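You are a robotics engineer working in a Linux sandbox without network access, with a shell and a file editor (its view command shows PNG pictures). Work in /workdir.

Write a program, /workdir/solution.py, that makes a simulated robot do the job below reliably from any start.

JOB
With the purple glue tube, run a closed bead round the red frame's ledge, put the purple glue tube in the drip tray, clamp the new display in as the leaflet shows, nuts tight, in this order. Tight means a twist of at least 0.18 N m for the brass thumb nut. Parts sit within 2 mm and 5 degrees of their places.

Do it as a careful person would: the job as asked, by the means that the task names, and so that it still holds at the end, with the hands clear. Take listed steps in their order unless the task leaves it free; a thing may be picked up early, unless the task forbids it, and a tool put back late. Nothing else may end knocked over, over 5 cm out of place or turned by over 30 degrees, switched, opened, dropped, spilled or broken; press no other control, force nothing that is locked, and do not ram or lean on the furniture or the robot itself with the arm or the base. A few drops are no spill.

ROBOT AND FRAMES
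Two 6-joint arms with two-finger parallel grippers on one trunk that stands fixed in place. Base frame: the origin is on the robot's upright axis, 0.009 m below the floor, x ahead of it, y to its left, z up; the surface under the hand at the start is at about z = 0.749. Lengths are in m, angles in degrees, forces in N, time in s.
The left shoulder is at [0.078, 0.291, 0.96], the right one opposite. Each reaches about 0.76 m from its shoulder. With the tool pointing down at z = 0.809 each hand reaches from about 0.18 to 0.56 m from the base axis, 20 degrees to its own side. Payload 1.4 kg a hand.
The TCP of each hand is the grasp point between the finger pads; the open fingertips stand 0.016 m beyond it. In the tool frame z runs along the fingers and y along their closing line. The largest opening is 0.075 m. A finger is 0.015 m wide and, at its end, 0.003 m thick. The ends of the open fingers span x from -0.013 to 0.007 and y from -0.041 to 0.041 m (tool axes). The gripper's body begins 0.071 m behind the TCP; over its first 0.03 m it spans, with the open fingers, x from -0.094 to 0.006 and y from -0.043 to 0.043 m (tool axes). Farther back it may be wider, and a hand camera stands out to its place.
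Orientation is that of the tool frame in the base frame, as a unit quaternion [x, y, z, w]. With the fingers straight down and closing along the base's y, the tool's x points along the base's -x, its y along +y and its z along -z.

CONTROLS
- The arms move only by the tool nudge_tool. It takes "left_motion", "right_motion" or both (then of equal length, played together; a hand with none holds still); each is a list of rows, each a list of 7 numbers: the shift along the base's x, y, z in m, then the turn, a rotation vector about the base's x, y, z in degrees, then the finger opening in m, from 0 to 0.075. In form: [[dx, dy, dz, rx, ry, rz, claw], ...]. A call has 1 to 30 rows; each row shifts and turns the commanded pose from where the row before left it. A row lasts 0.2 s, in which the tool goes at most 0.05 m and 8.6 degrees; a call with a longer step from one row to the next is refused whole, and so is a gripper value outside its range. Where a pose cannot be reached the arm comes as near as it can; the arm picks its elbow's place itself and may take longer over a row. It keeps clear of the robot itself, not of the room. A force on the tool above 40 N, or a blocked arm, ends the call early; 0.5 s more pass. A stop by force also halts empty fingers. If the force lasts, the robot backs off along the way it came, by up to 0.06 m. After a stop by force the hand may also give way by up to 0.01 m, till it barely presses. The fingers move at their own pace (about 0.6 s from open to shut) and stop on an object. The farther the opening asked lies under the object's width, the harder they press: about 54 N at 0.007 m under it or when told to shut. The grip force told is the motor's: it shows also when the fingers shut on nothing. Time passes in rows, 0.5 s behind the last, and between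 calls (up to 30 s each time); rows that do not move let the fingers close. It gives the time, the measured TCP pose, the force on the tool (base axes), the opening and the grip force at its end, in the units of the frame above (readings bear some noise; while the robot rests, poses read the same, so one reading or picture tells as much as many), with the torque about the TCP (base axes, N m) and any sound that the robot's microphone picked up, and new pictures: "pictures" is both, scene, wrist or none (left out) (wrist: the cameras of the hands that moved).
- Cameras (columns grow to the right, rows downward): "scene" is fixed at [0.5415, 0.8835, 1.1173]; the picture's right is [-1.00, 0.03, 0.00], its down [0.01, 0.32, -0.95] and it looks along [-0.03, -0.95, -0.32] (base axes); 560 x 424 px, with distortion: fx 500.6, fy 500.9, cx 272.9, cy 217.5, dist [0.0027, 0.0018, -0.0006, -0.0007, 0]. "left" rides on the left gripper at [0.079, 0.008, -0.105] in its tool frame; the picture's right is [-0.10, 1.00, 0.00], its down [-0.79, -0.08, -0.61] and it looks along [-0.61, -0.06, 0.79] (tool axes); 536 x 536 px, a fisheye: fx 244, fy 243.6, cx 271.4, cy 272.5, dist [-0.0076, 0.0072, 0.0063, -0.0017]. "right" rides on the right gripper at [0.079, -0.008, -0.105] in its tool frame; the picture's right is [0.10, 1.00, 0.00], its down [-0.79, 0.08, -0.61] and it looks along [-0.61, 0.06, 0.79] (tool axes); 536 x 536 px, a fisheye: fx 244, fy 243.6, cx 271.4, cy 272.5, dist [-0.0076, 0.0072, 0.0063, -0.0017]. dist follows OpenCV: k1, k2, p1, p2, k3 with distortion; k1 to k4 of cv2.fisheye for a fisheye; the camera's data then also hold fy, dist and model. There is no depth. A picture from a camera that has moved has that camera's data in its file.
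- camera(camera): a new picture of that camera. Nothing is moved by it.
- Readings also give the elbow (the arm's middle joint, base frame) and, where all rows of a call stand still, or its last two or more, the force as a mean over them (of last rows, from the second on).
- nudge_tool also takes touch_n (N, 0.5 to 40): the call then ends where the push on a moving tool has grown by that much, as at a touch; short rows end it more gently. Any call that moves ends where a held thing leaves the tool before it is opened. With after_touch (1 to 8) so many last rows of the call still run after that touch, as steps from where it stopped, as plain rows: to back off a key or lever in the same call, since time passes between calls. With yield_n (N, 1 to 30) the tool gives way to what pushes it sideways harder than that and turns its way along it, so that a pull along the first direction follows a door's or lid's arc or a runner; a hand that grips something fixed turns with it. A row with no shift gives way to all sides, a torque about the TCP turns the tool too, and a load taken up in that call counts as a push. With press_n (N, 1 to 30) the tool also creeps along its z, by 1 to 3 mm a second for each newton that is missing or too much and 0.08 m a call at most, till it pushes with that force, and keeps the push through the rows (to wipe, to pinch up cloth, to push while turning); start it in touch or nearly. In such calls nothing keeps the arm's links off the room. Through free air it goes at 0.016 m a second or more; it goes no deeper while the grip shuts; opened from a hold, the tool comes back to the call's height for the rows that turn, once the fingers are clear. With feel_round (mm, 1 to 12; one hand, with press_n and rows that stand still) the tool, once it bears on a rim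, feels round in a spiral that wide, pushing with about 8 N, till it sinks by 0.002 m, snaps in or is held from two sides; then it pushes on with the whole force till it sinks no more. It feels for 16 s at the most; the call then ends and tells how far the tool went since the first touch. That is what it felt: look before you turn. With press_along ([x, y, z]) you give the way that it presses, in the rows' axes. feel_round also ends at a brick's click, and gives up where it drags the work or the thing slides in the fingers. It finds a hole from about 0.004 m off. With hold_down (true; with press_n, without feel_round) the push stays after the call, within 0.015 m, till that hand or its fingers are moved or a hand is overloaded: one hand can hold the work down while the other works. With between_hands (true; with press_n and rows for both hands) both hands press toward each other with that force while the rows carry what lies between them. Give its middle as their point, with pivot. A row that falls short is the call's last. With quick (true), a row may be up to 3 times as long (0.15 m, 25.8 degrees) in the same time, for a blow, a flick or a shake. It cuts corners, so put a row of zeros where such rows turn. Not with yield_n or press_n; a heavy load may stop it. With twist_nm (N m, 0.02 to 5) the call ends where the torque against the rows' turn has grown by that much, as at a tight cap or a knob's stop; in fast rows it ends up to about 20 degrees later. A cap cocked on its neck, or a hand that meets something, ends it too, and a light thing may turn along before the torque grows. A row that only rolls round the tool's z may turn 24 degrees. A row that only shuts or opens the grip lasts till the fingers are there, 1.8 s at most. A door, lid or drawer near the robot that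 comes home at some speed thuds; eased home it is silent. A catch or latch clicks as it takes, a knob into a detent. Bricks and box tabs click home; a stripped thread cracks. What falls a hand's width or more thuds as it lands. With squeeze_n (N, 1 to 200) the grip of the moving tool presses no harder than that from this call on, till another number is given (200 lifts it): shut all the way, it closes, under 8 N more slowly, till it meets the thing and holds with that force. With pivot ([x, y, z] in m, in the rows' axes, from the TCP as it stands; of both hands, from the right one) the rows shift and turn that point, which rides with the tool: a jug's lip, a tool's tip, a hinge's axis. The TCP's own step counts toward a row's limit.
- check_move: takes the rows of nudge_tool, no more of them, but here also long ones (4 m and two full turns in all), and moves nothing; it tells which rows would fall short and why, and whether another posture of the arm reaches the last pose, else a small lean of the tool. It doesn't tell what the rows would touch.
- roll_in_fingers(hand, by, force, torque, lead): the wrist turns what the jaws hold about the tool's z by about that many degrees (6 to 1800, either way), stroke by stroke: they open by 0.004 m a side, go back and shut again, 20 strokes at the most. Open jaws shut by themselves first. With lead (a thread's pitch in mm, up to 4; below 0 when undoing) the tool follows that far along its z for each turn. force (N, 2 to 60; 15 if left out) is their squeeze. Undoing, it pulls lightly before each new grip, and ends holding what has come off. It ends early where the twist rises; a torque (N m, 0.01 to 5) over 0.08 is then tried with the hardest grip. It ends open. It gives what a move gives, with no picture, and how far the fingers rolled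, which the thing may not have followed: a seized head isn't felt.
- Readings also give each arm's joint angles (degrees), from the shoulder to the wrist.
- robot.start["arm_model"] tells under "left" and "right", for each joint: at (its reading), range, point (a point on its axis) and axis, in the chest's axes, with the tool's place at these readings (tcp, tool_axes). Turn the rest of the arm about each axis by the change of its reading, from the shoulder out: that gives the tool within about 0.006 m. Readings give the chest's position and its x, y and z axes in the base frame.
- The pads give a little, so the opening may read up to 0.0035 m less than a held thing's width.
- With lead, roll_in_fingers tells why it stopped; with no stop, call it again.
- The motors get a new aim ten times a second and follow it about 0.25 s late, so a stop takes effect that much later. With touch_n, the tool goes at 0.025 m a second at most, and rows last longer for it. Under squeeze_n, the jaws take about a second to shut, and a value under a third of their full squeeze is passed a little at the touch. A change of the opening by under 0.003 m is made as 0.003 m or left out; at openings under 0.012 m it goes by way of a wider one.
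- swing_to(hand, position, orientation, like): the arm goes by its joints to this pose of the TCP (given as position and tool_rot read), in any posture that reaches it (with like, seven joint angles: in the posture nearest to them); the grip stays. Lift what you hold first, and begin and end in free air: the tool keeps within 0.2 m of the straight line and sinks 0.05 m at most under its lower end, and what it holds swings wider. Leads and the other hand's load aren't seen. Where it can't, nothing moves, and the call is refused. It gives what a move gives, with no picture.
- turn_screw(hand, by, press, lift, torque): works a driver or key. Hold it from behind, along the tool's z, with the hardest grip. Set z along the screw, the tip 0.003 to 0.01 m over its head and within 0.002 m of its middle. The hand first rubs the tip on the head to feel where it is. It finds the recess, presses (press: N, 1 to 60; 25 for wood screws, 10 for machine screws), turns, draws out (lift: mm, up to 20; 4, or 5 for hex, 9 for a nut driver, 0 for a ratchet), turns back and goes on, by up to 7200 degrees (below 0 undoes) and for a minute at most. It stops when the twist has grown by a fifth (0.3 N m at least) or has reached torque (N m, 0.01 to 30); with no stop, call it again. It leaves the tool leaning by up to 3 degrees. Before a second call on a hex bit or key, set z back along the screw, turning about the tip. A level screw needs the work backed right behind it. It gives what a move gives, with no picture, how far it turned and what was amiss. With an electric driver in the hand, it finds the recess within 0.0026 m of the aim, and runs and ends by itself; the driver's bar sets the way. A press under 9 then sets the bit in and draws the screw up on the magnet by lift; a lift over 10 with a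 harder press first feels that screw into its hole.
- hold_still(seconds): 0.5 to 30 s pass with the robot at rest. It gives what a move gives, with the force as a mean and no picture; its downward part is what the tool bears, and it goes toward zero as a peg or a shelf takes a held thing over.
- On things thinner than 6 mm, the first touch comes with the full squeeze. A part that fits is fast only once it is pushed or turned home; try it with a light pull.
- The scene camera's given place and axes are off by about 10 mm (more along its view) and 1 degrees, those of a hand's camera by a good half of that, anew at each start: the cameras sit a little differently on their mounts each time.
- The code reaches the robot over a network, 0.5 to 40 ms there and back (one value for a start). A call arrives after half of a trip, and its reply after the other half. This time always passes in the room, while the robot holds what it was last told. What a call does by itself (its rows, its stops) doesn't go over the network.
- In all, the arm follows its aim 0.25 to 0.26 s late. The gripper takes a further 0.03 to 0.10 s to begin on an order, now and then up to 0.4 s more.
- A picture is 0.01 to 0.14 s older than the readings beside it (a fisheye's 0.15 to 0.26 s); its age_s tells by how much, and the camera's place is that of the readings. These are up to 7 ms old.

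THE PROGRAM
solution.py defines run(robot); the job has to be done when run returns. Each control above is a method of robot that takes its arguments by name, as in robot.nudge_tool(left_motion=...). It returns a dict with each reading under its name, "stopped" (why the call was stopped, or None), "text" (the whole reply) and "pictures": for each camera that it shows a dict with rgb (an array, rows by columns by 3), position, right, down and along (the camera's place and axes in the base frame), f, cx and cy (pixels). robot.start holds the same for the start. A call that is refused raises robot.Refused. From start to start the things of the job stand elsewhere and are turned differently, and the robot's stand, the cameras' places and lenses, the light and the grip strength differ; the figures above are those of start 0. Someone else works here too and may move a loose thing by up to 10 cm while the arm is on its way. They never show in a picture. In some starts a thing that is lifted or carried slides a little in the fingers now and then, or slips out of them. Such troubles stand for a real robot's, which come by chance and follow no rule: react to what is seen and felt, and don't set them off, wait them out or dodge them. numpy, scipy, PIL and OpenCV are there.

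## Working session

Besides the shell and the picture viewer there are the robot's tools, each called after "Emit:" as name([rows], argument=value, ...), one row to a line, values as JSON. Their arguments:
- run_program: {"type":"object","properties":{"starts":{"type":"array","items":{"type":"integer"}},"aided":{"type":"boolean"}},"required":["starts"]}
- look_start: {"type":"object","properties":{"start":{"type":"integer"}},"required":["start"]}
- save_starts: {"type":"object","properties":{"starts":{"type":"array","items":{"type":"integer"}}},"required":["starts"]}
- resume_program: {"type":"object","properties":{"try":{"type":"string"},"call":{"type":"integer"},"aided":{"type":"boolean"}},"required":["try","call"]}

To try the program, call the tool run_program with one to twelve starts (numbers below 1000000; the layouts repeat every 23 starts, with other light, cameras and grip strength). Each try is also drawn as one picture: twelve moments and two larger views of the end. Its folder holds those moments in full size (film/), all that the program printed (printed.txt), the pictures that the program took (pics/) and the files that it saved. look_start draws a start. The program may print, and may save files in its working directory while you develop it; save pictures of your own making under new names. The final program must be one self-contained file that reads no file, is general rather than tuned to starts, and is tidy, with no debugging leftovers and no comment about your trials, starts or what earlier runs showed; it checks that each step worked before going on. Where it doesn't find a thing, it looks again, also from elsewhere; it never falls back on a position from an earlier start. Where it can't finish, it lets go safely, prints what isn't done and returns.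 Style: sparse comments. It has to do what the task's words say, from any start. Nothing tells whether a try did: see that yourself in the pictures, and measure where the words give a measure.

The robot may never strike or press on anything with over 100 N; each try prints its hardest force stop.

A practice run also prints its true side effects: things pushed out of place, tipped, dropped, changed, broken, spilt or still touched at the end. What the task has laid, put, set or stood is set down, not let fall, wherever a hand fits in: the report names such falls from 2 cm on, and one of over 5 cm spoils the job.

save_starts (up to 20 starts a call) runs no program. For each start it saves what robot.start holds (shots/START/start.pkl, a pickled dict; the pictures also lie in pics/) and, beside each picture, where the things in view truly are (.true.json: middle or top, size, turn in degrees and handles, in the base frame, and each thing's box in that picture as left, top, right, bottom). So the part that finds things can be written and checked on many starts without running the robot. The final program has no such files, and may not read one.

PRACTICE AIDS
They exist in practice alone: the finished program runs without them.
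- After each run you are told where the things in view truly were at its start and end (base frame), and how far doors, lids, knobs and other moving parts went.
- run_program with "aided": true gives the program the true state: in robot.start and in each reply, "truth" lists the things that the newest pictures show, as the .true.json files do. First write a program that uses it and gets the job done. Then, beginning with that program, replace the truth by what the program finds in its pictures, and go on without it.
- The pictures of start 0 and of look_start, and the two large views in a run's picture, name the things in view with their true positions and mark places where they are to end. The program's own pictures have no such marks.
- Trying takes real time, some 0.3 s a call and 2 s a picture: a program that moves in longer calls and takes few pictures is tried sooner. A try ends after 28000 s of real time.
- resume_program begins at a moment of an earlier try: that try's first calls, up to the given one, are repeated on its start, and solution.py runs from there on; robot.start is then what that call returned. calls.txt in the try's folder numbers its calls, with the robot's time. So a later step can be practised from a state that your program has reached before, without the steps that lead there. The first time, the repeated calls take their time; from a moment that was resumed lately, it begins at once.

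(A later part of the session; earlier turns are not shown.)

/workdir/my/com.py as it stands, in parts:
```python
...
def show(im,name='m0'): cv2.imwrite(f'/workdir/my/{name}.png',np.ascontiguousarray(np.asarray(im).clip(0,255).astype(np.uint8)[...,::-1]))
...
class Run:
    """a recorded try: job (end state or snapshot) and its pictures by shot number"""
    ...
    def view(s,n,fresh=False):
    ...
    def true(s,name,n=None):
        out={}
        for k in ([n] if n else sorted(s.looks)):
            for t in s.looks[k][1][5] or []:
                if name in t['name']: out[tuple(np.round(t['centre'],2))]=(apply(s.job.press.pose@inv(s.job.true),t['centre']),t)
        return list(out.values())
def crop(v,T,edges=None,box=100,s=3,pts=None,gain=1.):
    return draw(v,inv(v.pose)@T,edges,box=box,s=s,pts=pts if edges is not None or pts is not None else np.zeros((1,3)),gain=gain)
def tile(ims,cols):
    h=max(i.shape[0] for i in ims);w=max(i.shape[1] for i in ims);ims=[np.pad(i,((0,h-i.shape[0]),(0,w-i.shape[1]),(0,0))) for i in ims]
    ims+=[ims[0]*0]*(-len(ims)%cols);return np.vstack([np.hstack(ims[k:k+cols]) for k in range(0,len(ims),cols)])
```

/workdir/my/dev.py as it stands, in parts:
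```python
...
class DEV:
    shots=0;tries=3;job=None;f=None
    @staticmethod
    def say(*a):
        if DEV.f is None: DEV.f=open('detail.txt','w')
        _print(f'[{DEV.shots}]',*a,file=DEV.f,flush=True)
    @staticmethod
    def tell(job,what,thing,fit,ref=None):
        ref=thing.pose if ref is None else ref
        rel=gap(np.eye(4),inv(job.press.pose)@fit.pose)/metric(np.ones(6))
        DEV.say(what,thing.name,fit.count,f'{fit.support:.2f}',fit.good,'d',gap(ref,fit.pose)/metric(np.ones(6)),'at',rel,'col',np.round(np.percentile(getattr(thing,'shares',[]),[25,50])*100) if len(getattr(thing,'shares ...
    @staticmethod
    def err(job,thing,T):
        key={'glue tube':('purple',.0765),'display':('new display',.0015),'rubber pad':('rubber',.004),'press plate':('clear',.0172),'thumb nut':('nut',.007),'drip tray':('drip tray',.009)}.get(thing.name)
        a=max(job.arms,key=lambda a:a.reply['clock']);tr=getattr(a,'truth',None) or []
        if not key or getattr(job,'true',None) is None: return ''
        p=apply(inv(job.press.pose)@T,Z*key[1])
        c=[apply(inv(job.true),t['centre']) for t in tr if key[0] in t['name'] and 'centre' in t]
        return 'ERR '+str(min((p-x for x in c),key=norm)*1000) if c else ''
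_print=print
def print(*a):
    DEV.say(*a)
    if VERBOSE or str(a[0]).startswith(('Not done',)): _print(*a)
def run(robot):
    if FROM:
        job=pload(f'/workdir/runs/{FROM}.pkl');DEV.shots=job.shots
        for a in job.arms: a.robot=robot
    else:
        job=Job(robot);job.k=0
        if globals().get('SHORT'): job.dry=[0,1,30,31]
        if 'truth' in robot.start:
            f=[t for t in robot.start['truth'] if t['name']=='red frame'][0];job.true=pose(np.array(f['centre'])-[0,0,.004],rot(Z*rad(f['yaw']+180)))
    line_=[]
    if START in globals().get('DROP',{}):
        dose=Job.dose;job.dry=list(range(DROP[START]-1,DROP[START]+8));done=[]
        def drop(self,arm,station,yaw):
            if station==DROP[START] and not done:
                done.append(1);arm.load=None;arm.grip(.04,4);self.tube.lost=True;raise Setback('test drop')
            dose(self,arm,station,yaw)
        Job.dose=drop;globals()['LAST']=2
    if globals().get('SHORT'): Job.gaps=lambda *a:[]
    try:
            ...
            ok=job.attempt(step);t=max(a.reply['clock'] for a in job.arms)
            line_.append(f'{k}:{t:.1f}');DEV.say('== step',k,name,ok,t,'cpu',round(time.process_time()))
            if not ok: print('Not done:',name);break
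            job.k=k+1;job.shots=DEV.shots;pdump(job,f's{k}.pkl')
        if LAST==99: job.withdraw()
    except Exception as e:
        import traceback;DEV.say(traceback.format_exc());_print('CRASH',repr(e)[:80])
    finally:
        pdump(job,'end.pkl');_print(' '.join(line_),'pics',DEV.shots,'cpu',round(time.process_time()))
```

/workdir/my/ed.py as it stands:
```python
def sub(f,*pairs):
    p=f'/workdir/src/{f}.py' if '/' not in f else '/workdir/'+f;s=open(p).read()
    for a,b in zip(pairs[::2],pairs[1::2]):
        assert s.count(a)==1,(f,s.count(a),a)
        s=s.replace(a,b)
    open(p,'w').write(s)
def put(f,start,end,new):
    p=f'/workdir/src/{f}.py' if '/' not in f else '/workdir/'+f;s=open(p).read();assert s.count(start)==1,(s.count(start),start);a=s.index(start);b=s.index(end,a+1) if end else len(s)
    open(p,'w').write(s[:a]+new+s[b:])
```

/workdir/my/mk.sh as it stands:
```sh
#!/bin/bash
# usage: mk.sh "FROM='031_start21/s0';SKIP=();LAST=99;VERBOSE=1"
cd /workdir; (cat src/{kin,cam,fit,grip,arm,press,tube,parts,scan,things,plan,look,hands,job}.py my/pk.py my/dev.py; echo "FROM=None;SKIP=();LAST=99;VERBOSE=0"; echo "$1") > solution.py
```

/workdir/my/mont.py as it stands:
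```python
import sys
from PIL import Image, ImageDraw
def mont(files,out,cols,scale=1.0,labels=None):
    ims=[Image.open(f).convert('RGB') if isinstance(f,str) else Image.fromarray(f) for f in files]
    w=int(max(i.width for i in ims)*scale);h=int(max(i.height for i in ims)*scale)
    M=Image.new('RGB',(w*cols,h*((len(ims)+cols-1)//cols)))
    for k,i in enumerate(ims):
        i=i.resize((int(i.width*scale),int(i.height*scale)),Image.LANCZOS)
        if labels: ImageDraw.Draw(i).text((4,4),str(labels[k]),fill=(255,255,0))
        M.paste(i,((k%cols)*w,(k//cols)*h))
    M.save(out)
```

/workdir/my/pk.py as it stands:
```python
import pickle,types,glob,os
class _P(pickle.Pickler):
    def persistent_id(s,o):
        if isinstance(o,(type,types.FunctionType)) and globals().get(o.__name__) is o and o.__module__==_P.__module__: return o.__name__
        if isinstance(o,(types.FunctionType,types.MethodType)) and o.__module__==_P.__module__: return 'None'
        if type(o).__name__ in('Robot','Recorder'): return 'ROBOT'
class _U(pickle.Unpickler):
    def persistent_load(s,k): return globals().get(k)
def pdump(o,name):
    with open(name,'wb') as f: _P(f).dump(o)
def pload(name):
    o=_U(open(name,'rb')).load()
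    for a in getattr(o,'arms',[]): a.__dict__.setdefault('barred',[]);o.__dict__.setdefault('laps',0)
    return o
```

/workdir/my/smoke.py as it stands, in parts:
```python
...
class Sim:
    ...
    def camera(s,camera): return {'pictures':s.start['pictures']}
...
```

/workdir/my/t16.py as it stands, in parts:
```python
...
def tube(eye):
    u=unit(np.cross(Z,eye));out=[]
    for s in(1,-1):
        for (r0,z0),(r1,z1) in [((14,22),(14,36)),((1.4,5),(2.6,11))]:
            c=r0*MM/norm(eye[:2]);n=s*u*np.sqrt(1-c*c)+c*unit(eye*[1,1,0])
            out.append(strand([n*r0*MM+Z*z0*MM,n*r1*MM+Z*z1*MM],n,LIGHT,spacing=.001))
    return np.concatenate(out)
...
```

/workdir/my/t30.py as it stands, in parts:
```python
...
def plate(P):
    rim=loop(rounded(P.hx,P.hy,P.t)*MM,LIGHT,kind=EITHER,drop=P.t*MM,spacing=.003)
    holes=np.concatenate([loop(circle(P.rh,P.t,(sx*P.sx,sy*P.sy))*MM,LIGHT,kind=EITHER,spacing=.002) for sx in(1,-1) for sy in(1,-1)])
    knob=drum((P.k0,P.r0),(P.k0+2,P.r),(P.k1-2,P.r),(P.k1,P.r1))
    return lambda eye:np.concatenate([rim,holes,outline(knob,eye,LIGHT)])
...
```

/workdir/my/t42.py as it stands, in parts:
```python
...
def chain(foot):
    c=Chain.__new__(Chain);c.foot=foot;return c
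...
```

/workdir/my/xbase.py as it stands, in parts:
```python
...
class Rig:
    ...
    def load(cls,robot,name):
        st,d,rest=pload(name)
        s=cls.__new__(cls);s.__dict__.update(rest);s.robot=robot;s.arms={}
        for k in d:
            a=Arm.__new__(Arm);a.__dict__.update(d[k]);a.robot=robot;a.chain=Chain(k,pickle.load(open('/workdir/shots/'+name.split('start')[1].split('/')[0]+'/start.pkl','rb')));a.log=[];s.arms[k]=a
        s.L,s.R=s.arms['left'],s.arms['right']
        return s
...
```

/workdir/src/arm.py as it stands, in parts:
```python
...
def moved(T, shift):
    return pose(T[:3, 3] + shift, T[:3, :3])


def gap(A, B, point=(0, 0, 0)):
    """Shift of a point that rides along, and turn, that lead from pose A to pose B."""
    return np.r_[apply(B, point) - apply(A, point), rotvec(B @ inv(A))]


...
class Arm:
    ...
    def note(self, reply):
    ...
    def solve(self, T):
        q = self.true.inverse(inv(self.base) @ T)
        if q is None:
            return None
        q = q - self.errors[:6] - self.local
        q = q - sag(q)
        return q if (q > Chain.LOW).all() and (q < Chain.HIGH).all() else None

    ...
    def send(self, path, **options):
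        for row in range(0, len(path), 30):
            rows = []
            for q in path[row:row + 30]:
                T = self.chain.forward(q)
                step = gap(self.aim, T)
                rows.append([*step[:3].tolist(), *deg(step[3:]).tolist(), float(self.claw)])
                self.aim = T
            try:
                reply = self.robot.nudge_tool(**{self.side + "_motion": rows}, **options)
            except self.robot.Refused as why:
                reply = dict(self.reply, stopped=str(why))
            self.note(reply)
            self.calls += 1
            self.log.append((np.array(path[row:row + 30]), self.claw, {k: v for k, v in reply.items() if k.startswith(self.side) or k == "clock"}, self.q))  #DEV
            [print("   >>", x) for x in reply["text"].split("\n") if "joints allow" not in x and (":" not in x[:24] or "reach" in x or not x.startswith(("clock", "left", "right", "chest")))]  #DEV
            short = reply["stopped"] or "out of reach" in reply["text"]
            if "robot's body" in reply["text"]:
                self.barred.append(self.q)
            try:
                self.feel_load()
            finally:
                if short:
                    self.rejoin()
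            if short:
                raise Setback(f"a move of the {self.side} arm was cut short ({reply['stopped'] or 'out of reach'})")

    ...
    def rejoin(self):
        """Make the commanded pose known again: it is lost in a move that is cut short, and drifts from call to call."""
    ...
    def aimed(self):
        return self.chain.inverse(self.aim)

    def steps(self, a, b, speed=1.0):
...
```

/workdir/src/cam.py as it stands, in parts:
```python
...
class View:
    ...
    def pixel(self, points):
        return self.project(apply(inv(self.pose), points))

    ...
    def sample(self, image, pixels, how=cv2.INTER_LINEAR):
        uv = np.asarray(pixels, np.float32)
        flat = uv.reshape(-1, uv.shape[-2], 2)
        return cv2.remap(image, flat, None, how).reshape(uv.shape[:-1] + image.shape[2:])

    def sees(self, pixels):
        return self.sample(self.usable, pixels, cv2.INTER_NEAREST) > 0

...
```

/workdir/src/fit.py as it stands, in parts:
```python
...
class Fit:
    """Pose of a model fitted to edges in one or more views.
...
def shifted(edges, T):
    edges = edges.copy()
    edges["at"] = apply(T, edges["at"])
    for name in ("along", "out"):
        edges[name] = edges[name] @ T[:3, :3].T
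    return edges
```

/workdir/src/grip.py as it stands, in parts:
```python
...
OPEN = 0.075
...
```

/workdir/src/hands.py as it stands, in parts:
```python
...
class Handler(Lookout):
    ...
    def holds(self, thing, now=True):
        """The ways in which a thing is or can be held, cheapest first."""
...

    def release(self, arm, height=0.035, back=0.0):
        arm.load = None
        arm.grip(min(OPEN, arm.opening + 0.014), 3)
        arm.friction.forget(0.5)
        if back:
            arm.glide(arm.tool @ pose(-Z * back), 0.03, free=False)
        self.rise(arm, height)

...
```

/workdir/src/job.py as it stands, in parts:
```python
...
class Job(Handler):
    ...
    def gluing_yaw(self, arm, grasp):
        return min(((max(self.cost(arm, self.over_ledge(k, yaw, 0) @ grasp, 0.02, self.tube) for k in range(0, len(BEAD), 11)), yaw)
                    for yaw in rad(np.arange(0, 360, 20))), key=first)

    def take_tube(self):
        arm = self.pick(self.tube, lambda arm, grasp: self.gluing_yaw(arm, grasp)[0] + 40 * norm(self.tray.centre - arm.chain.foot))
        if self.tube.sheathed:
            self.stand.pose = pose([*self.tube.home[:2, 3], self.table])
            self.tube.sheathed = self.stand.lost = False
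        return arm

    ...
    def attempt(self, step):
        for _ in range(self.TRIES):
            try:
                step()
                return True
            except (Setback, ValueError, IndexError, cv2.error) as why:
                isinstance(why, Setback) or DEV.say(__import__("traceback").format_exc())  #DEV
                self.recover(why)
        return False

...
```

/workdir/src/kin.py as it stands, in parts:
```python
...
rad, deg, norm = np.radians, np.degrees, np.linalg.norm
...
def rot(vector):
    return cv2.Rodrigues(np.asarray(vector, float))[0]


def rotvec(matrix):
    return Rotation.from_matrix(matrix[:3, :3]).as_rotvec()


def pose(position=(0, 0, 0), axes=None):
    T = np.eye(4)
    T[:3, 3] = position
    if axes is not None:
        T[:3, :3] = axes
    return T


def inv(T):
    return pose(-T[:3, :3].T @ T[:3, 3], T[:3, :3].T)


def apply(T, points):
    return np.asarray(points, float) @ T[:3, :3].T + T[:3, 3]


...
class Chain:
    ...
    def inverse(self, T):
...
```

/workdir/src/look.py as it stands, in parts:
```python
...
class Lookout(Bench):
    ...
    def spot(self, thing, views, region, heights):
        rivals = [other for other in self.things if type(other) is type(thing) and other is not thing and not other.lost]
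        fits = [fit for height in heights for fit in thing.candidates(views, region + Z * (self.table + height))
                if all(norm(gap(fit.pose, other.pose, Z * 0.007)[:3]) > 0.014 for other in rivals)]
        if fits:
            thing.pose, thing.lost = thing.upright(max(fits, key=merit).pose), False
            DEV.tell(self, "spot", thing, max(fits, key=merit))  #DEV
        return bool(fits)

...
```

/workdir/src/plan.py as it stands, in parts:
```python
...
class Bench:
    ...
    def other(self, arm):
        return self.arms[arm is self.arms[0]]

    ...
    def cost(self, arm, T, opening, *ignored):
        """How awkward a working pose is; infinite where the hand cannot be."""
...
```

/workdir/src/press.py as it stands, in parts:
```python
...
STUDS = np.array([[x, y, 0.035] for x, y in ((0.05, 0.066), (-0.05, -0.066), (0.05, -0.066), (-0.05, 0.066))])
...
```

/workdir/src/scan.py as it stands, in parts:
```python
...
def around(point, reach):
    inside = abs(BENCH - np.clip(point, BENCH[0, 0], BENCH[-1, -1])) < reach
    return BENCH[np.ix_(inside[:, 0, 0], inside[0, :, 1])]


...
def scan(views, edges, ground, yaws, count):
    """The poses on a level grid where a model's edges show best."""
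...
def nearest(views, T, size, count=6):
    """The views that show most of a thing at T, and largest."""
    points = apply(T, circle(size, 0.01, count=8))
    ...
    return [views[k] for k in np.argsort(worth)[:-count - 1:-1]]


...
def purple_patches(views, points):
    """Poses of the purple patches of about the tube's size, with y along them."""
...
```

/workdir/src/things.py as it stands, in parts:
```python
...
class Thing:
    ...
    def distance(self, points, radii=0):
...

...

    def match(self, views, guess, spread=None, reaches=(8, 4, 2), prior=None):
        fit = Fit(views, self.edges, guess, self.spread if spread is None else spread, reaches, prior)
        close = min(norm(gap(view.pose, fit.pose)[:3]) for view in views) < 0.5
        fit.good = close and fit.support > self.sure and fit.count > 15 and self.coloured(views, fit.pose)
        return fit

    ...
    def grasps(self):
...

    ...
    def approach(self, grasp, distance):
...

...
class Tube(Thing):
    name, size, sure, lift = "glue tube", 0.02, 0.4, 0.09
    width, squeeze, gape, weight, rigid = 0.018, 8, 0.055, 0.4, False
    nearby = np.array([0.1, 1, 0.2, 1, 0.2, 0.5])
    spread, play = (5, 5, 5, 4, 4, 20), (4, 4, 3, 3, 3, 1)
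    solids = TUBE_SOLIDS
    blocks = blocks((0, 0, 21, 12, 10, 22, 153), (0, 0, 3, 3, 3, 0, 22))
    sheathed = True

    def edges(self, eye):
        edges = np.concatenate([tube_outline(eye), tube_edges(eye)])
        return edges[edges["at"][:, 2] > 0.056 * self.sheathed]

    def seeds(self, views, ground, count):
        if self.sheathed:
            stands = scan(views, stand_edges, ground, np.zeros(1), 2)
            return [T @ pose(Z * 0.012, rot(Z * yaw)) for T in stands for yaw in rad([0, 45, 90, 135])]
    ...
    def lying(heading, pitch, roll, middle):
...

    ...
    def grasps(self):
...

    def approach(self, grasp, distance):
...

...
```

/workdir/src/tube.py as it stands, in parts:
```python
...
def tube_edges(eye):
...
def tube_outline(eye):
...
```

```bash
cd /workdir && grep -A60 Traceback runs/047_start69/detail.txt | grep -v '^ *[~^]*$' | tail -9 | cut -c1-160; cat src/scan.py | sed -n 60,125p; cat runs/047_start87/detail.txt | tail -22 | cut -c1-170 | head -14
```

```text
  File "solution.py", line 1393, in run
    arm.trace([q], speed=0.5 if arm.load else 0.9)
  File "solution.py", line 652, in trace
    self.follow([q + self.friction.lead(change * min(len(path), 3)) for q, change in zip(path, changes)], **options)
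  File "solution.py", line 643, in follow
    path += self.steps(path[-1], q, speed)
  File "solution.py", line 635, in steps
    poses = [self.chain.forward(a + (b - a) * t) for t in np.linspace(0, 1, 9)]
TypeError: unsupported operand type(s) for -: 'float' and 'NoneType'
        seeds.append(pose(ground[i, j], rot(Z * yaws[k])))
        scan.last.append(scores[k, i, j] / len(edges))  #DEV
        scores[abs(wrap(yaws - yaws[k])) < rad(25), max(i - 5, 0):i + 6, max(j - 5, 0):j + 6] = 0
    return seeds
scan.last = []  #DEV


def nearest(views, T, size, count=6):
    """The views that show most of a thing at T, and largest."""
    points = apply(T, circle(size, 0.01, count=8))
    worth = [(view.sees(view.pixel(points)) * sharpness(view, points) ** 0.5).sum() for view in views]
    return [views[k] for k in np.argsort(worth)[:-count - 1:-1]]


def tones(views, points):
    """The logarithm of the points' colour in each view that shows them."""
    pixels = [view.pixel(points) for view in views]
    return np.ma.stack([np.ma.array(np.log(view.sample(view.rgb, uv) + 25), mask=np.dstack([~view.sees(uv)] * 3))
                        for view, uv in zip(views, pixels)])


def purple_patches(views, points):
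    """Poses of the purple patches of about the tube's size, with y along them."""
    colour = tones(views, points)
    purple = ((colour[..., ::2].min(3) - colour[..., 1] > 0.11).mean(0) > 0.55).filled(False)
    labels, count = ndimage.label(ndimage.binary_dilation(purple, iterations=4))
    for label in range(count):
        patch = points[purple & (labels == label + 1)]
        middle, size, turn = cv2.minAreaRect(patch[:, :2].astype(np.float32))
        if len(patch) > 15 and 0.045 < max(size) < 0.11:
            yield pose([*middle, patch[0, 2]], rot(Z * rad(turn + 90 * (size[0] > size[1]))))


class Ground:
    """Where the green mat lies bare, and where unknown things stand up from it."""

    GRID = BENCH[::3, ::3]

    def __init__(self, views, table):
        flat = tones(views, self.GRID + Z * table)
        cast = np.ma.median(flat - np.ma.median(flat, 0), (1, 2), keepdims=True)
        ground = np.ma.median(flat - cast, 0)
        mat = ndimage.binary_opening((ground[..., 1] - ground[..., ::2].max(2) > 0.08).filled(False))
        green = np.ma.median(ground[mat], 0)
        self.bare = ((ground - green).std(2) < 0.05).filled(False)
        self.dull = (ground.std(2) < 0.15).filled(False) & ~self.bare
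        mat = cv2.fillConvexPoly(mat.astype(np.uint8), cv2.convexHull(np.argwhere(mat.T)), 1)
        mat = ndimage.binary_erosion(mat, iterations=6, border_value=1)
        posts = []
        for height in (0.03, 0.045, 0.06):
            layer = tones(views, self.GRID + Z * (table + height)) - cast
            usual = np.ma.median(layer, 0)
            alike = (((layer - usual).std(3) < 0.09).mean(0) > 0.7) & (layer.count(0)[..., 0] >= 3)
            vivid = ((usual - green).std(2) > 0.11) & (usual.std(2) > 0.15)
            posts.append(self.GRID[mat & (alike & vivid).filled(False)] + Z * (table + height))
        self.posts = np.concatenate(posts)
        self.dull &= mat

    def cells(self, points):
        return tuple(np.clip(np.round((points - self.GRID[0, 0])[..., :2] / (3 * CELL)), 0, np.subtract(self.bare.shape, 1)).astype(int).T)

    def free(self, beside=None):
        """How far each cell is from anything but the mat, or the flat sheet under a given point."""
        sheets, _ = ndimage.label(self.dull)
        clear = self.bare if beside is None else self.bare | self.dull & (sheets == sheets[self.cells(beside)])
        return ndimage.distance_transform_edt(ndimage.binary_closing(clear)) * 3 * CELL
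[18] spot thumb nut 356 0.81 True d [ 0.   0.   0.  -2.5 -3.3 -0.1] at [-126.5  -26.7  -12.9   -2.2   -3.5    7.2] col [74. 78.] ERR [-0.  -0.1 -0.9]
[18] spot thumb nut 354 0.75 True d [0. 0. 0. 0. 0. 0.] at [-73.7   3.6  -9.5  -3.1 -25.1   7.1] col [74. 78.] ERR [ 0.3 -1.2 -1.2]
[18] spot thumb nut 351 0.67 True d [ 0.   0.   0.  -7.4 -7.3 -0.5] at [ -45.8 -374.5  -11.6   -7.    -7.7    7.2] col [74. 78.] ERR [ 1.4 -0.6  0.3]
[18] == step 0 finding the things True 90.0 cpu 16
[18] choose glue tube left cost 27.7 q [-35.  70. -44.  -1.  -9.   6.]
[20] refit glue tube 74 0.72 True d [-0.8  0.2  0.8  0.4 -0.3  0.8] at [152.3 -67.1   0.9  -0.2   0.3 140.6] col  ERR [-1.4 -1.4  0.4]
[21] refit glue tube 64 0.62 True d [ 1.3  1.3 -0.   0.4 -0.4  0.1] at [153.5 -65.6   0.9  -0.4  -0.3 140.7] col  ERR [-0.7 -0.5  0.4]
[21] votes [-0.5  1.2 -0.3  0.   0.   0.   1.5 -1.2 -0.4] ERR [-2.2  0.4  0.8]
[22] refit glue tube 58 0.57 True d [ 0.3  0.2 -0.   0.3 -0.3 -0.4] at [153.1 -65.5   1.3  -1.8  -0.2 140.6] col  ERR [-2.3  0.2  0.8]
[22] votes [0. 0. 0.] ERR [-2.3  0.2  0.8]
[22] gripped glue tube 0.0177 8.6
[22]    >> stopped in row 18 (left hand): the held thing left the tool; the commanded pose is now the measured one
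[22] Setback: the glue tube slipped out of the fingers.
[38] Setback: the glue tube is not in sight.
```

View /workdir/runs/047_start87/film.png

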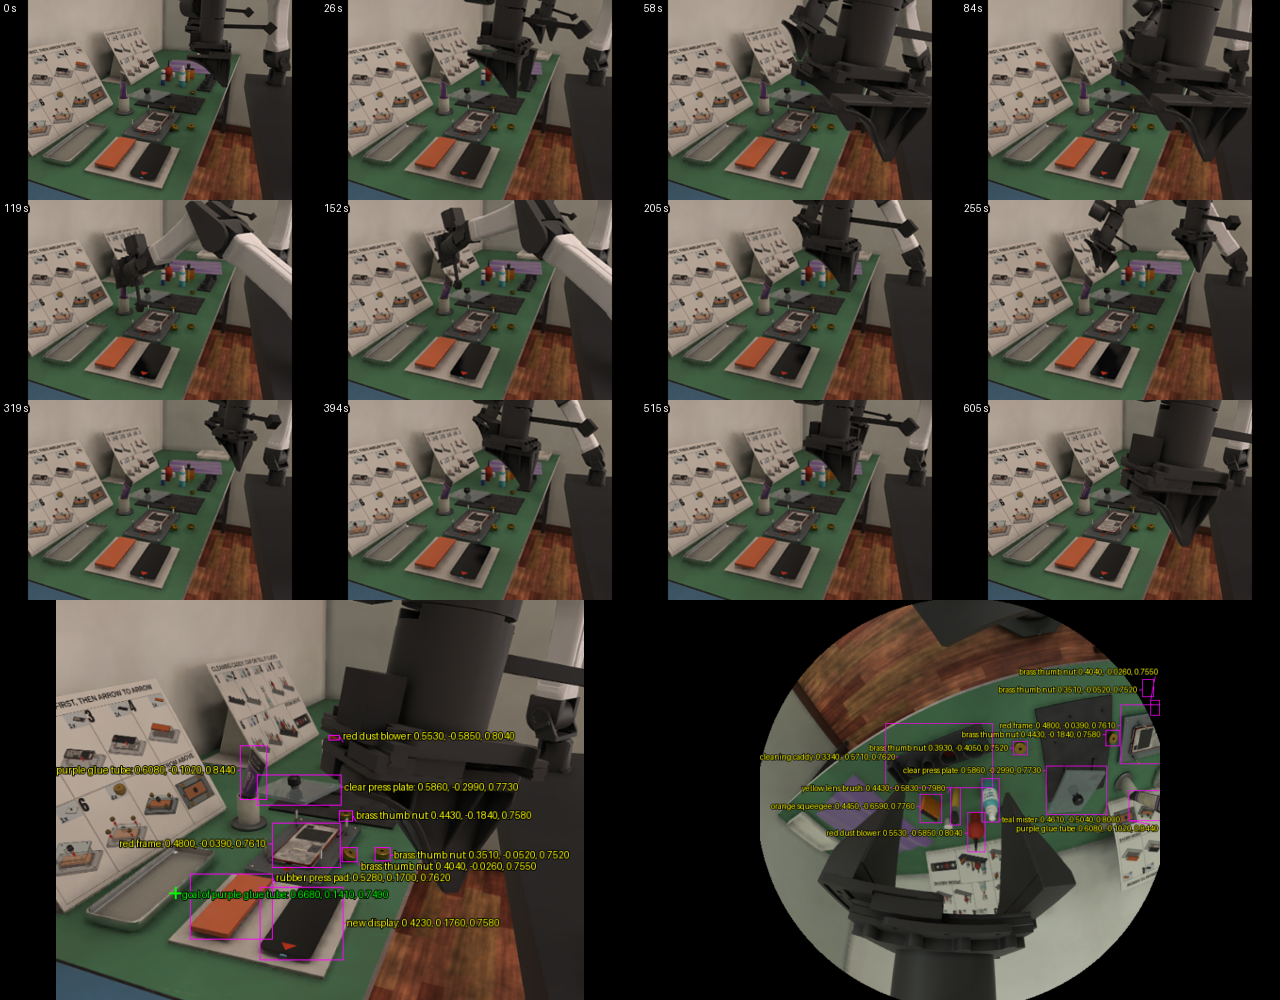

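```bash
cd /workdir && grep -h "spot glue tube" runs/04[347]*/detail.txt | awk '{printf "%s%s/%s ",$1,$5,$6}'; echo; cat src/tube.py; sed -n 1,58p src/scan.py; tail -3 runs/047_start87/calls.txt
```

```text
[18]431/0.66 [18]425/0.68 [254]448/0.54 [275]648/0.57 [281]540/0.65 [18]367/0.58 [18]452/0.70 [18]425/0.64 [18]399/0.61 [425]498/0.61 [18]398/0.59 [18]436/0.68 [18]441/0.66 [18]457/0.71 [18]445/0.70 [18]453/0.68 [18]421/0.64 [18]400/0.61 [18]340/0.53 [18]426/0.66 [18]395/0.59 [18]369/0.57 [18]476/0.75 [18]533/0.79 [18]427/0.66 [18]390/0.62 [18]434/0.66 [18]472/0.80 [18]487/0.76 [18]441/0.67 [18]473/0.77 [18]320/0.50 [18]438/0.65 [18]533/0.78 [18]418/0.65 [18]449/0.68 [18]478/0.71 [18]345/0.56 [18]425/0.64 [18]367/0.56 


# ---------------------------------------------------------------- the tube

def ovals(*rows):
    return np.concatenate([circle(1, z) * [a, b, 1] for z, a, b in rows]) * MM


TUBE_RING = (47.84, 14.37, 13.27)
TUBE_NOZZLE = ovals((5.3, 1.4, 1.4), (14.37, 2.86, 2.86))
TUBE_SHOULDER = ovals((22.46, 11.0, 11.0), (24.17, 13.07, 12.91), TUBE_RING)
TUBE_WAIST = ovals(TUBE_RING, (78.4, 17.7, 10.95))
TUBE_BODY = ovals(TUBE_RING, (79.1, 17.4, 10.67), (117, 20.73, 5.58), (143.3, 22.84, 0.73))
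TUBE_CRIMP = ovals((143.3, 22.84, 0.73), (153, 22.84, 0.73))
TUBE_SOLIDS = [ovals((0, 1, 1), (22, 4, 4)), TUBE_SHOULDER, TUBE_BODY, TUBE_CRIMP]


def tube_edges(eye):
    nozzle = outline(TUBE_NOZZLE, eye, LIGHT, spacing=0.001)
    shoulder = outline(TUBE_SHOULDER, eye, LIGHT, spacing=0.0015)
    waist = outline(TUBE_WAIST, eye, GREEN)
    beside = abs(shoulder["at"] @ unit(np.cross(Z, eye))) > 0.0045
    return np.concatenate([nozzle[nozzle["at"][:, 2] < 0.0125], shoulder[beside & (shoulder["at"][:, 2] < 0.045)],
                           waist[abs(waist["at"][:, 2] - 0.063) < 0.013],
                           toward(loop(ovals(TUBE_RING), LIGHT, kind=RIDGE, spacing=0.0015), eye, 0.4)])


def tube_outline(eye):
    body, crimp = (outline(solid, eye, LIGHT, kind=EITHER, spacing=0.003) for solid in (TUBE_BODY, TUBE_CRIMP))
    band = strand([[-0.02, 0, 0.1454], [0.02, 0, 0.1454]], Z, LIGHT, spacing=0.003)
    return np.concatenate([body[abs(body["at"][:, 2] - 0.0995) < 0.0435], crimp[crimp["at"][:, 2] > 0.1435],
                           band[abs(unit(eye - band["at"])[:, 1]) > 0.3]])


# ----------------------------------------------------- searching the bench

CELL = 0.003
BENCH = np.stack(np.meshgrid(np.arange(0.14, 0.86, CELL), np.arange(-0.7, 0.64, CELL), [0.0], indexing="ij"), -1)[:, :, 0]


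def around(point, reach):
    inside = abs(BENCH - np.clip(point, BENCH[0, 0], BENCH[-1, -1])) < reach
    return BENCH[np.ix_(inside[:, 0, 0], inside[0, :, 1])]


def sharpness(view, points):
    rays = view.pose[:3, 3] - points
    return np.maximum(rays[..., 2], 0.02) / norm(rays, axis=-1) ** 3


def slopes(views, points):
    """Colour gradient over a level grid, blended from all views."""
    total, weights = 0, 1e-3
    for view in views:
        uv = view.pixel(points)
        colour = view.sample(view.rgb, uv)
        weight = (cv2.erode(view.sees(uv).astype(np.uint8), None) * sharpness(view, points) ** 2).astype(np.float32)
        total += np.stack([cv2.Sobel(colour, -1, 0, 1), cv2.Sobel(colour, -1, 1, 0)]) * weight[..., None]
        weights += weight[..., None]
    return total / weights / 8


def scan(views, edges, ground, yaws, count):
    """The poses on a level grid where a model's edges show best."""
    edges = edges(Z) if callable(edges) else edges
    edges = edges[edges["kind"] != RIDGE]
    edges = edges[::max(1, len(edges) // 70)]
    rows, cols, rim = *ground.shape[:2], 60

    @functools.cache
    def field(level):
        return slopes(views, ground + Z * level * 0.008)

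    @functools.cache
    def response(level, tint, either, sector):
        down, right = field(level) if either else field(level) @ np.float32(tint)[:, None]
        c, s = math.cos(sector * np.pi / 12), math.sin(sector * np.pi / 12)
        across, along = down * c + right * s, norm(right * c - down * s, axis=2)
        across = norm(across, axis=2) if either else across[..., 0]
        return np.pad(cv2.dilate(np.maximum(across - along, 0) / (abs(across) + 1.5), None), rim)

    scores = np.zeros((len(yaws), rows, cols), np.float32)
    for score, yaw in zip(scores, yaws):
        for edge in shifted(edges, pose(axes=rot(Z * yaw))):
            i, j = np.round(edge["at"][:2] / CELL).astype(int) + rim
            sector = round(math.atan2(edge["out"][1], edge["out"][0]) * 12 / np.pi) % 24
            score += response(round(edge["at"][2] / 0.008), tuple(edge["tint"]), edge["kind"] == EITHER, sector)[i:i + rows, j:j + cols]
        score[:] = cv2.blur(score, (3, 3))
    seeds = []
    for _ in range(count):
460 596.6 s camera
461 601.8 s nudge_tool
462 604.6 s nudge_tool
```

```bash
cd /workdir && python - <<'EOF'
import sys; sys.path.insert(0,'my')
from ed import *
sub('arm','''        return self.chain.inverse(self.aim)
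''','''        q = self.chain.inverse(self.aim)
        return self.q if q is None else q
''','''if "joints allow" not in x and''','''if "joints allow" not in x and "so far" not in x and''')
sub('job','except (Setback, ValueError, IndexError, cv2.error) as why:','except (Setback, ValueError, TypeError, IndexError, cv2.error) as why:',
'''        if self.tube.sheathed:
            self.stand.pose = pose([*self.tube.home[:2, 3], self.table])
            self.tube.sheathed = self.stand.lost = False
''','''        if Tube.standing(self.tube.home):
            self.stand.pose, self.stand.lost = pose([*apply(self.tube.home, Z * 0.04)[:2], self.table]), False
''')
sub('things','''        fit = Fit(views, self.edges, guess,''','''        fit = Fit(views, self.showing(guess), guess,''',
'''    def match(self''','''    def showing(self, T):
        return self.edges

    def match(self''')
put('things','    sheathed = True\n','    @staticmethod\n    def lying','''
    @staticmethod
    def standing(T):
        return T[2, 2] > 0.7

    @property
    def sheathed(self):
        return self.standing(self.pose)

    @staticmethod
    def edges(eye, above=0.0):
        edges = np.concatenate([tube_outline(eye), tube_edges(eye)])
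        return edges[edges["at"][:, 2] > above]

    def showing(self, T):
        return functools.partial(self.edges, above=0.056 * (self.standing(T) and not self.in_hand))

    def seeds(self, views, ground, count):
        """Upright or leaning in the stand, or lying once it has been in a hand."""
        leans = [0 * X, *(rot(Z * heading) @ X * lean for heading in rad(np.arange(0, 360, 30)) for lean in rad([14, 26]))]
        seeds = [T @ pose(Z * 0.062 + 0.01 * np.cross(lean, Z), rot(lean)) @ pose(Z * (0.03 * norm(lean) - 0.05), rot(Z * yaw))
                 for T in scan(views, stand_edges, ground, np.zeros(1), 2)
                 for lean in (leans if self.hand else leans[:1]) for yaw in rad([0, 45, 90, 135])]
        if not self.hand:
            return seeds
        flat = self.lying(0, 90, 0, 0.083)
        ground, count = ground + Z * 0.016, count // 2
        outlined = scan(views, shifted(self.edges(Y), flat), ground, rad(np.arange(0, 360, 5)), count)
        ways = [self.lying(*way) for way in itertools.product((0, 180), (96, 84), (0, 30, -30), (0.075, 0.083, 0.091))]
        return seeds + [T @ way for T in (*outlined, *purple_patches(views, ground)) for way in ways]

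    def candidates(self, views, ground, count=10):
        return [fit for fit in super().candidates(views, ground, count) if self.standing(fit.pose) or fit.support > 0.52]

''')
sub('hands','''    def release(self, arm, height=0.035, back=0.0):
        arm.load = None
''','''    def release(self, arm, height=0.035, back=0.0):
        if arm.load: arm.load.seen = []  #DEV
        arm.load = None
''')
sub('my/dev.py','''    line_=[]
''','''    if 'REBUILD' in globals(): rebuild(job,robot,REBUILD)
    line_=[]
''','''def run(robot):
''','''def rebuild(job,robot,k):
    for a in job.arms: a.note(robot.start);a.claw=OPEN;a.load=None;a.local=a.local*0;a.rejoin()
    P=job.press.pose;job.k=k
    if k>4: job.pad.pose=moved(P,Z*.0078);job.pad.hand=job.arms[0];job.fitted=[job.display,job.pad]
    if k>5: job.plate.home=job.plate.pose;job.plate.pose=moved(P,Z*.0157);job.plate.hand=job.arms[1];job.fitted.append(job.plate)
    free=[apply(P@inv(job.true),t['centre']) for c in('scene','left','right') for t in robot.camera(camera=c)['truth'] if 'nut' in t['name']]
    for j in range(max(0,(k-6)//2)):
        n=max((n for n in job.nuts if n.stud is None),key=lambda n:min(norm(p-n.centre) for p in free))
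        n.stud=j;n.home=n.pose;n.pose=P@pose(STUDS[j]-Z*.0105);n.hand=job.arms[0];n.drags=(.08,);job.fitted.append(n)
def run(robot):
''')
EOF
my/mk.sh "FROM='047_start87/end';SHORT=1;LAST=2
def EXP(job):
    job.dry=[0,1,30,31];job.tube.__dict__.pop('sheathed',0);job.TRIES=3
    job.attempt(job.run_bead) and job.attempt(job.lay_tube)"; grep -n "2565.7\|2565.8\|2565.6" runs/047_start69/calls.txt;  grep -n "1365.[678]" runs/047_start85/calls.txt
```

```text
2010:2010 2565.7 s nudge_tool
1228:1228 1365.7 s hold_still
1229:1229 1365.7 s camera
```

Emit:
resume_program(try="047_start87", call=462, aided=true)

```text
start 87: the program ran to its end; ended at 621 s after 13 calls; force stops 0; side effects: none; picture: runs/048_start87/film.png
truly, at the start (base frame, m): purple glue tube middle [0.626, -0.12, 0.834], turned -45.0 degrees; red frame middle [0.48, -0.039, 0.761], turned 174.0 degrees; drip top [0.668, 0.141, 0.749], turned -93.0 degrees; new display middle [0.423, 0.176, 0.758], turned 177.0 degrees; rubber press pad middle [0.528, 0.17, 0.762], turned -93.0 degrees; clear press plate middle [0.586, -0.299, 0.773], turned 155.0 degrees; brass thumb nut middle [0.404, -0.026, 0.755], turned -98.0 degrees; brass thumb nut middle [0.393, -0.405, 0.752], turned -114.0 degrees; brass thumb nut middle [0.443, -0.184, 0.758], turned 100.0 degrees; brass thumb nut middle [0.351, -0.052, 0.752], turned -55.0 degrees; display rest middle [0.473, 0.173, 0.752], turned -93.0 degrees; clamp rest middle [0.47, -0.274, 0.752], turned -96.0 degrees; glue stand middle [0.626, -0.12, 0.776], turned -135.0 degrees
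truly, at the end (base frame, m): purple glue tube middle [0.608, -0.102, 0.844], turned -30.0 degrees; red frame middle [0.48, -0.039, 0.761], turned 174.0 degrees; drip top [0.668, 0.141, 0.749], turned -93.0 degrees; new display middle [0.423, 0.176, 0.758], turned 177.0 degrees; rubber press pad middle [0.528, 0.17, 0.762], turned -93.0 degrees; clear press plate middle [0.586, -0.299, 0.773], turned 155.0 degrees; brass thumb nut middle [0.404, -0.026, 0.755], turned -98.0 degrees; brass thumb nut middle [0.393, -0.405, 0.752], turned -114.0 degrees; brass thumb nut middle [0.443, -0.184, 0.758], turned 100.0 degrees; brass thumb nut middle [0.351, -0.052, 0.752], turned -55.0 degrees; glue stand middle [0.625, -0.12, 0.776], turned -134.0 degrees; clamp rest middle [0.47, -0.274, 0.752], turned -96.0 degrees; leaflet middle [0.822, 0.02, 0.878], turned -98.0 degrees; drip tray middle [0.668, 0.141, 0.754], turned -93.0 degrees; display rest middle [0.473, 0.173, 0.752], turned -93.0 degrees; blue swab tube middle [0.562, -0.5, 0.786], turned -96.0 degrees
 pics 22 cpu 58
```

```bash
cd /workdir && cut -c1-200 runs/048_start87/detail.txt; sed -i "s/        pdump(job,'end.pkl')/        job.shots=DEV.shots;pdump(job,'end.pkl')/" my/dev.py; python - <<'EOF'
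import sys; sys.path.insert(0,'my')
from com import *
job=pload('runs/048_start87/end.pkl');t=job.tube
print(t.pose)
for a in job.arms:
    print(a.side,[(round(e,1),None if a.solve(t.pose@g) is None else round(job.cost(a,t.pose@g,t.gape),1),a.solve(t.approach(g,.035)) is not None) for e,g in t.grasps() if a.solve(t.pose@g) is not None][:30])
for c,a,g in job.holds(t)[:8]: print(a.side,c,job.gluing_yaw(a,g))
EOF
```

```text
[22] spot glue tube 430 0.53 True d [0. 0. 0. 0. 0. 0.] at [ 49.7  76.1  -1.3  85.9  24.7 -25.5] col  ERR [-84.2  48.9 -86.1]
[22] Setback: no hand can get at the glue tube.
[22] Setback: no hand can get at the glue tube.
[22] Setback: no hand can get at the glue tube.
[[ 0.84  0.53 -0.13  0.55]
 [-0.12 -0.04 -0.99  0.04]
 [-0.53  0.85  0.03  0.76]
 [ 0.    0.    0.    1.  ]]
left [(4.6, inf, True), (3.8, inf, True), (1.0, inf, True), (3.1, inf, True), (1.0, inf, True), (1.8, inf, True), (3.8, inf, True), (1.8, inf, True), (2.5, inf, True), (4.6, inf, True)]
right [(4.0, inf, True), (3.8, inf, True), (3.2, inf, True), (3.0, inf, True), (3.2, inf, True), (4.0, inf, True), (2.5, inf, True), (2.2, inf, True), (2.5, inf, True), (3.2, inf, True), (1.8, inf, True), (1.5, inf, True), (1.8, inf, True), (2.5, inf, True), (1.0, inf, True), (0.8, inf, True), (1.0, inf, True), (1.8, inf, True), (0.2, inf, True), (0.0, inf, True), (0.2, inf, True), (1.0, inf, True), (3.1, inf, True), (1.0, inf, True), (0.8, inf, True), (1.0, inf, True), (1.8, inf, True), (3.8, inf, True)]
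```

```bash
cd /workdir && grep -n "LIGHT, \|^RED\|^GREEN\|BRASS" src/fit.py | head; cat > my/t5.py <<'EOF'
import sys,time; sys.path.insert(0,'my')
from com import *
r=Run('048_start87');job=r.job;t=job.tube;P=inv(job.press.pose)
L=sorted(((l[2]['clock'] if 0 else i,a,l) for a in job.arms for i,l in enumerate(a.log) if isinstance(l[0],str) and 19<=l[4]<=22 and i>len(a.log)-14),key=lambda x:x[2][4])
r.looks={l[4]:(a,l) for _,a,l in L};r.first=19
V=[r.view(n) for n in range(19,23)];p=r.true('purple',19)[0][0]
t0=time.time()
fits=t.candidates(V,around(p,.18)+Z*job.table);print(time.time()-t0)
S=np.outer(np.linspace(.062,.138,12),Z)
def col(T):
    c=np.concatenate([v.sample(v.rgb,v.pixel(apply(T,S)))[v.sees(v.pixel(apply(T,S)))] for v in V]);return np.percentile(c@[.5,-1,.5]/(c.mean(1)+10),[10,25,50,75])
up=[f for f in fits if t.standing(f.pose)]
for f in fits[:3]+up[:6]: print(f.count,round(f.support,2),(apply(f.pose,Z*.0765)-p)*1000,deg(math.acos(f.pose[2,2])).round(),col(f.pose))
T=up[0].pose
show(tile([crop(v,T,t.showing(T),box=170,s=2,gain=1.5) for v in V],4))
EOF
python my/t5.py
```

```text
6:GREEN = np.array([-0.6, 1.0, -0.4])
7:RED = np.array([1.0, -0.6, -0.4])
13.448057174682617
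414 0.54 [-74.56  76.61 -87.82] 93.0 [-0.06 -0.06 -0.06 -0.05]
174 0.43 [13.33  4.53  0.74] 27.0 [-0.1  -0.1  -0.07 -0.04]
167 0.41 [1.04 0.89 0.55] 29.0 [-0.11 -0.1  -0.08 -0.05]
174 0.43 [13.33  4.53  0.74] 27.0 [-0.1  -0.1  -0.07 -0.04]
167 0.41 [1.04 0.89 0.55] 29.0 [-0.11 -0.1  -0.08 -0.05]
```

View /workdir/my/m0.png

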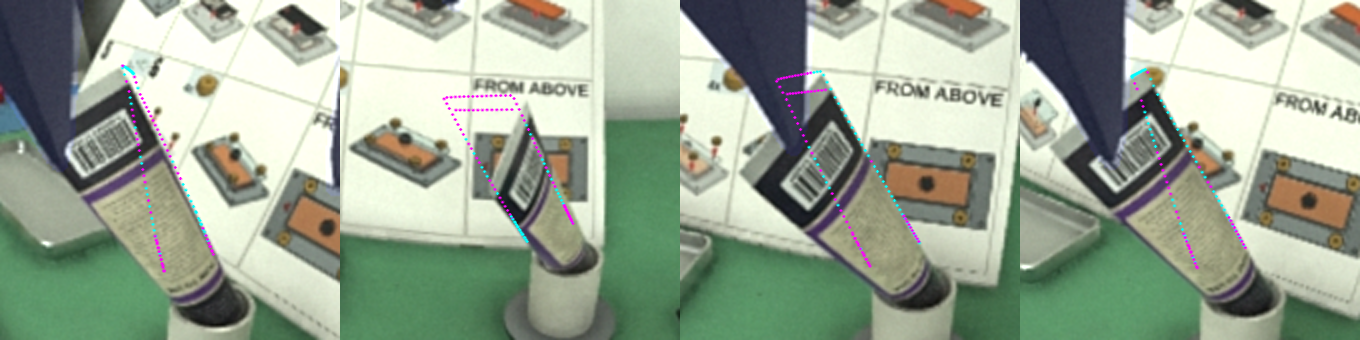

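```bash
cd /workdir && python - <<'EOF'
import sys; sys.path.insert(0,'my')
from ed import *
put('things','''    def candidates(self, views, ground, count=10):
        return [fit for fit in super()''','    @staticmethod\n    def lying','''    def candidates(self, views, ground, count=10):
        def fitted(T):
            return self.match(nearest(views, T @ pose(Z * 0.088), self.size), T)

        fits = sorted(map(fitted, self.seeds(views, ground, count)), key=merit)
        fits = [fit for up in (True, False) for fit in [fit for fit in fits if self.standing(fit.pose) == up][-4:]]
        for turns in ((0, 30, 60, 90, -60, -30), (0, 12, -12)):
            fits = [max(fit, *(fitted(fit.pose @ pose(Z * slide, rot(Z * turn))) for turn in rad(turns) for slide in (0, 0.006, -0.006)),
                        key=merit) for fit in fits]
        return [fit for fit in fits if fit.good and (fit.support > 0.5 or not self.hand)]

''')
sub('look','''                if all(norm(gap(fit.pose, other.pose, Z * 0.007)[:3]) > 0.014 for other in rivals)]
''','''                if all(norm(gap(fit.pose, other.pose, Z * 0.007)[:3]) > 0.014 for other in rivals)
                and (thing.rigid or self.press.distance(apply(fit.pose, [Z * 0.03, Z * 0.08])) > 0.005)]
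''')
sub('my/t5.py','job.table);print','job.table);fits.sort(key=merit,reverse=True);print')
EOF
python my/t5.py
```

```text
21.249375104904175
414 0.54 [-74.56  76.61 -87.82] 93.0 [-0.06 -0.06 -0.06 -0.05]
412 0.54 [-74.34  79.57 -87.67] 89.0 [-0.07 -0.06 -0.06 -0.05]
407 0.53 [-73.78  82.9  -88.23] 88.0 [-0.06 -0.06 -0.06 -0.05]
229 0.55 [ 4.41 -2.68 -6.03] 33.0 [-0.11 -0.1  -0.1  -0.06]
```

```bash
cd /workdir && cat >> my/t5.py <<'EOF'
rng=np.random.default_rng(0);best=up[0]
for k in range(150):
    T=best.pose@pose(Z*.09)@pose(rng.normal(0,.003,3),rot(rng.normal(0,1,3)*rad([3,3,20])))@pose(-Z*.09);f=t.match(V,T)
    if f.count>best.count: best=f
f=best;print('best',f.count,round(f.support,2),(apply(f.pose,Z*.0765)-p)*1000,deg(math.acos(f.pose[2,2])).round(),deg(rotvec(inv(up[0].pose)@f.pose)))
print([ (T[:3,3]-apply(t.home,Z*.04))*1000 for T in scan(V,stand_edges,around(p,.18)+Z*job.table,np.zeros(1),2)])
show(tile([crop(v,T,t.showing(T),box=150,s=2,gain=1.5) for T in (up[0].pose,f.pose) for v in V],4))
EOF
python my/t5.py | tail -2
```

```text
best 238 0.57 [  7.62  -1.89 -10.02] 31.0 [-5.04  0.14 17.16]
[array([  1.83,   1.67, -53.29]), array([-121.17,  160.67,  -53.29])]
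```

View /workdir/my/m0.png

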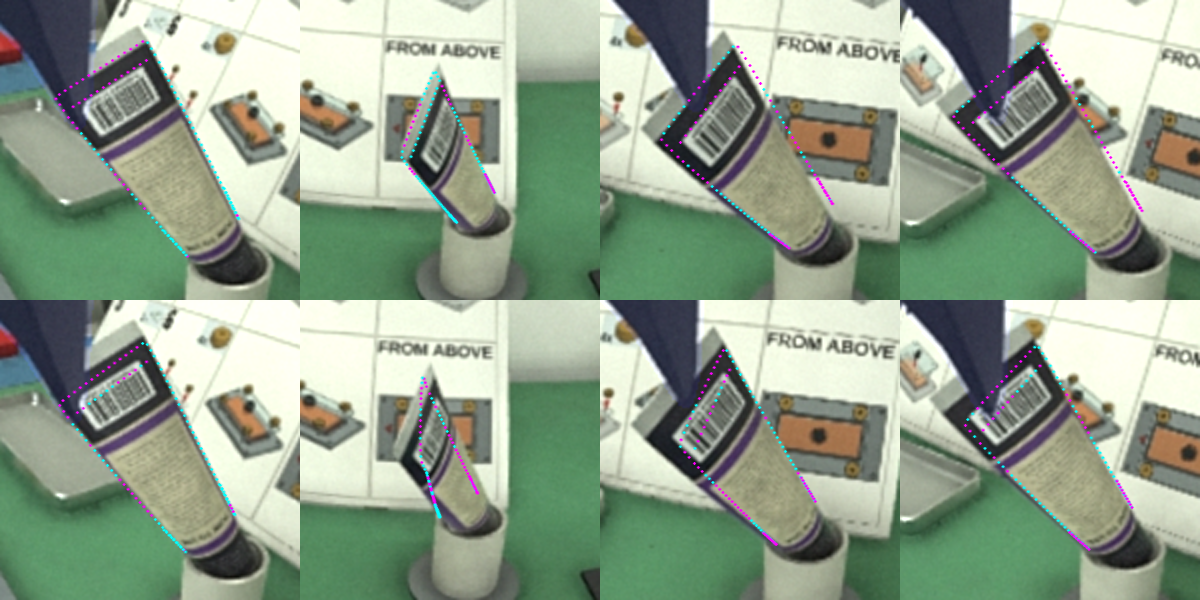

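```bash
cd /workdir && python - <<'EOF'
import sys; sys.path.insert(0,'my')
from ed import *
sub('things','''above=0.056 * (self.standing(T) and not self.in_hand))''','''above=(0.1 * T[2, 2] - 0.044) * (self.standing(T) and not self.in_hand))''',
'(fit.support > 0.5 or not self.hand)]','(self.standing(fit.pose) or fit.support > 0.52)]')
EOF
python my/t5.py | tail -5; my/mk.sh "FROM='047_start87/end';SHORT=1;LAST=2
def EXP(job):
    job.dry=[0,1,30,31];job.tube.__dict__.pop('sheathed',0);job.TRIES=3;DEV.shots=200
    job.attempt(job.run_bead) and job.attempt(job.lay_tube)"
```

```text
274 0.5 [ 5.25  1.31 -4.38] 33.0 [-0.11 -0.1  -0.09 -0.05]
227 0.44 [15.63  1.77 -5.92] 26.0 [-0.11 -0.1  -0.09 -0.04]
228 0.44 [ 3.35 -1.94 -3.56] 29.0 [-0.11 -0.11 -0.1  -0.07]
best 296 0.53 [ 5.39  1.6  -4.26] 32.0 [-2.37  0.62 -0.7 ]
[array([  1.83,   1.67, -53.29]), array([-121.17,  160.67,  -53.29])]
```

Emit:
resume_program(try="047_start87", call=462, aided=true)

```text
start 87: the program ran to its end; ended at 842 s after 147 calls; force stops 0; side effects: none; picture: runs/049_start87/film.png
truly, at the start (base frame, m): purple glue tube middle [0.626, -0.12, 0.834], turned -45.0 degrees; red frame middle [0.48, -0.039, 0.761], turned 174.0 degrees; drip top [0.668, 0.141, 0.749], turned -93.0 degrees; new display middle [0.423, 0.176, 0.758], turned 177.0 degrees; rubber press pad middle [0.528, 0.17, 0.762], turned -93.0 degrees; clear press plate middle [0.586, -0.299, 0.773], turned 155.0 degrees; brass thumb nut middle [0.404, -0.026, 0.755], turned -98.0 degrees; brass thumb nut middle [0.393, -0.405, 0.752], turned -114.0 degrees; brass thumb nut middle [0.443, -0.184, 0.758], turned 100.0 degrees; brass thumb nut middle [0.351, -0.052, 0.752], turned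 -55.0 degrees; display rest middle [0.473, 0.173, 0.752], turned -93.0 degrees; clamp rest middle [0.47, -0.274, 0.752], turned -96.0 degrees; glue stand middle [0.626, -0.12, 0.776], turned -135.0 degrees
truly, at the end (base frame, m): purple glue tube middle [0.69, 0.148, 0.762], turned 176.0 degrees; red frame middle [0.48, -0.039, 0.761], turned 174.0 degrees; drip top [0.668, 0.141, 0.749], turned -93.0 degrees; new display middle [0.423, 0.176, 0.758], turned 177.0 degrees; rubber press pad middle [0.528, 0.17, 0.762], turned -93.0 degrees; clear press plate middle [0.586, -0.299, 0.773], turned 155.0 degrees; brass thumb nut middle [0.404, -0.026, 0.755], turned -98.0 degrees; brass thumb nut middle [0.393, -0.405, 0.752], turned -114.0 degrees; brass thumb nut middle [0.443, -0.184, 0.758], turned 100.0 degrees; brass thumb nut middle [0.351, -0.052, 0.752], turned -55.0 degrees; drip tray middle [0.668, 0.141, 0.754], turned -93.0 degrees; display rest middle [0.473, 0.173, 0.752], turned -93.0 degrees; leaflet middle [0.822, 0.02, 0.878], turned -98.0 degrees; cleaning caddy middle [0.334, -0.571, 0.762], turned -96.0 degrees; teal mister middle [0.461, -0.504, 0.8], turned -96.0 degrees; yellow lens brush middle [0.443, -0.583, 0.798], turned -96.0 degrees
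 pics 229 cpu 98
```

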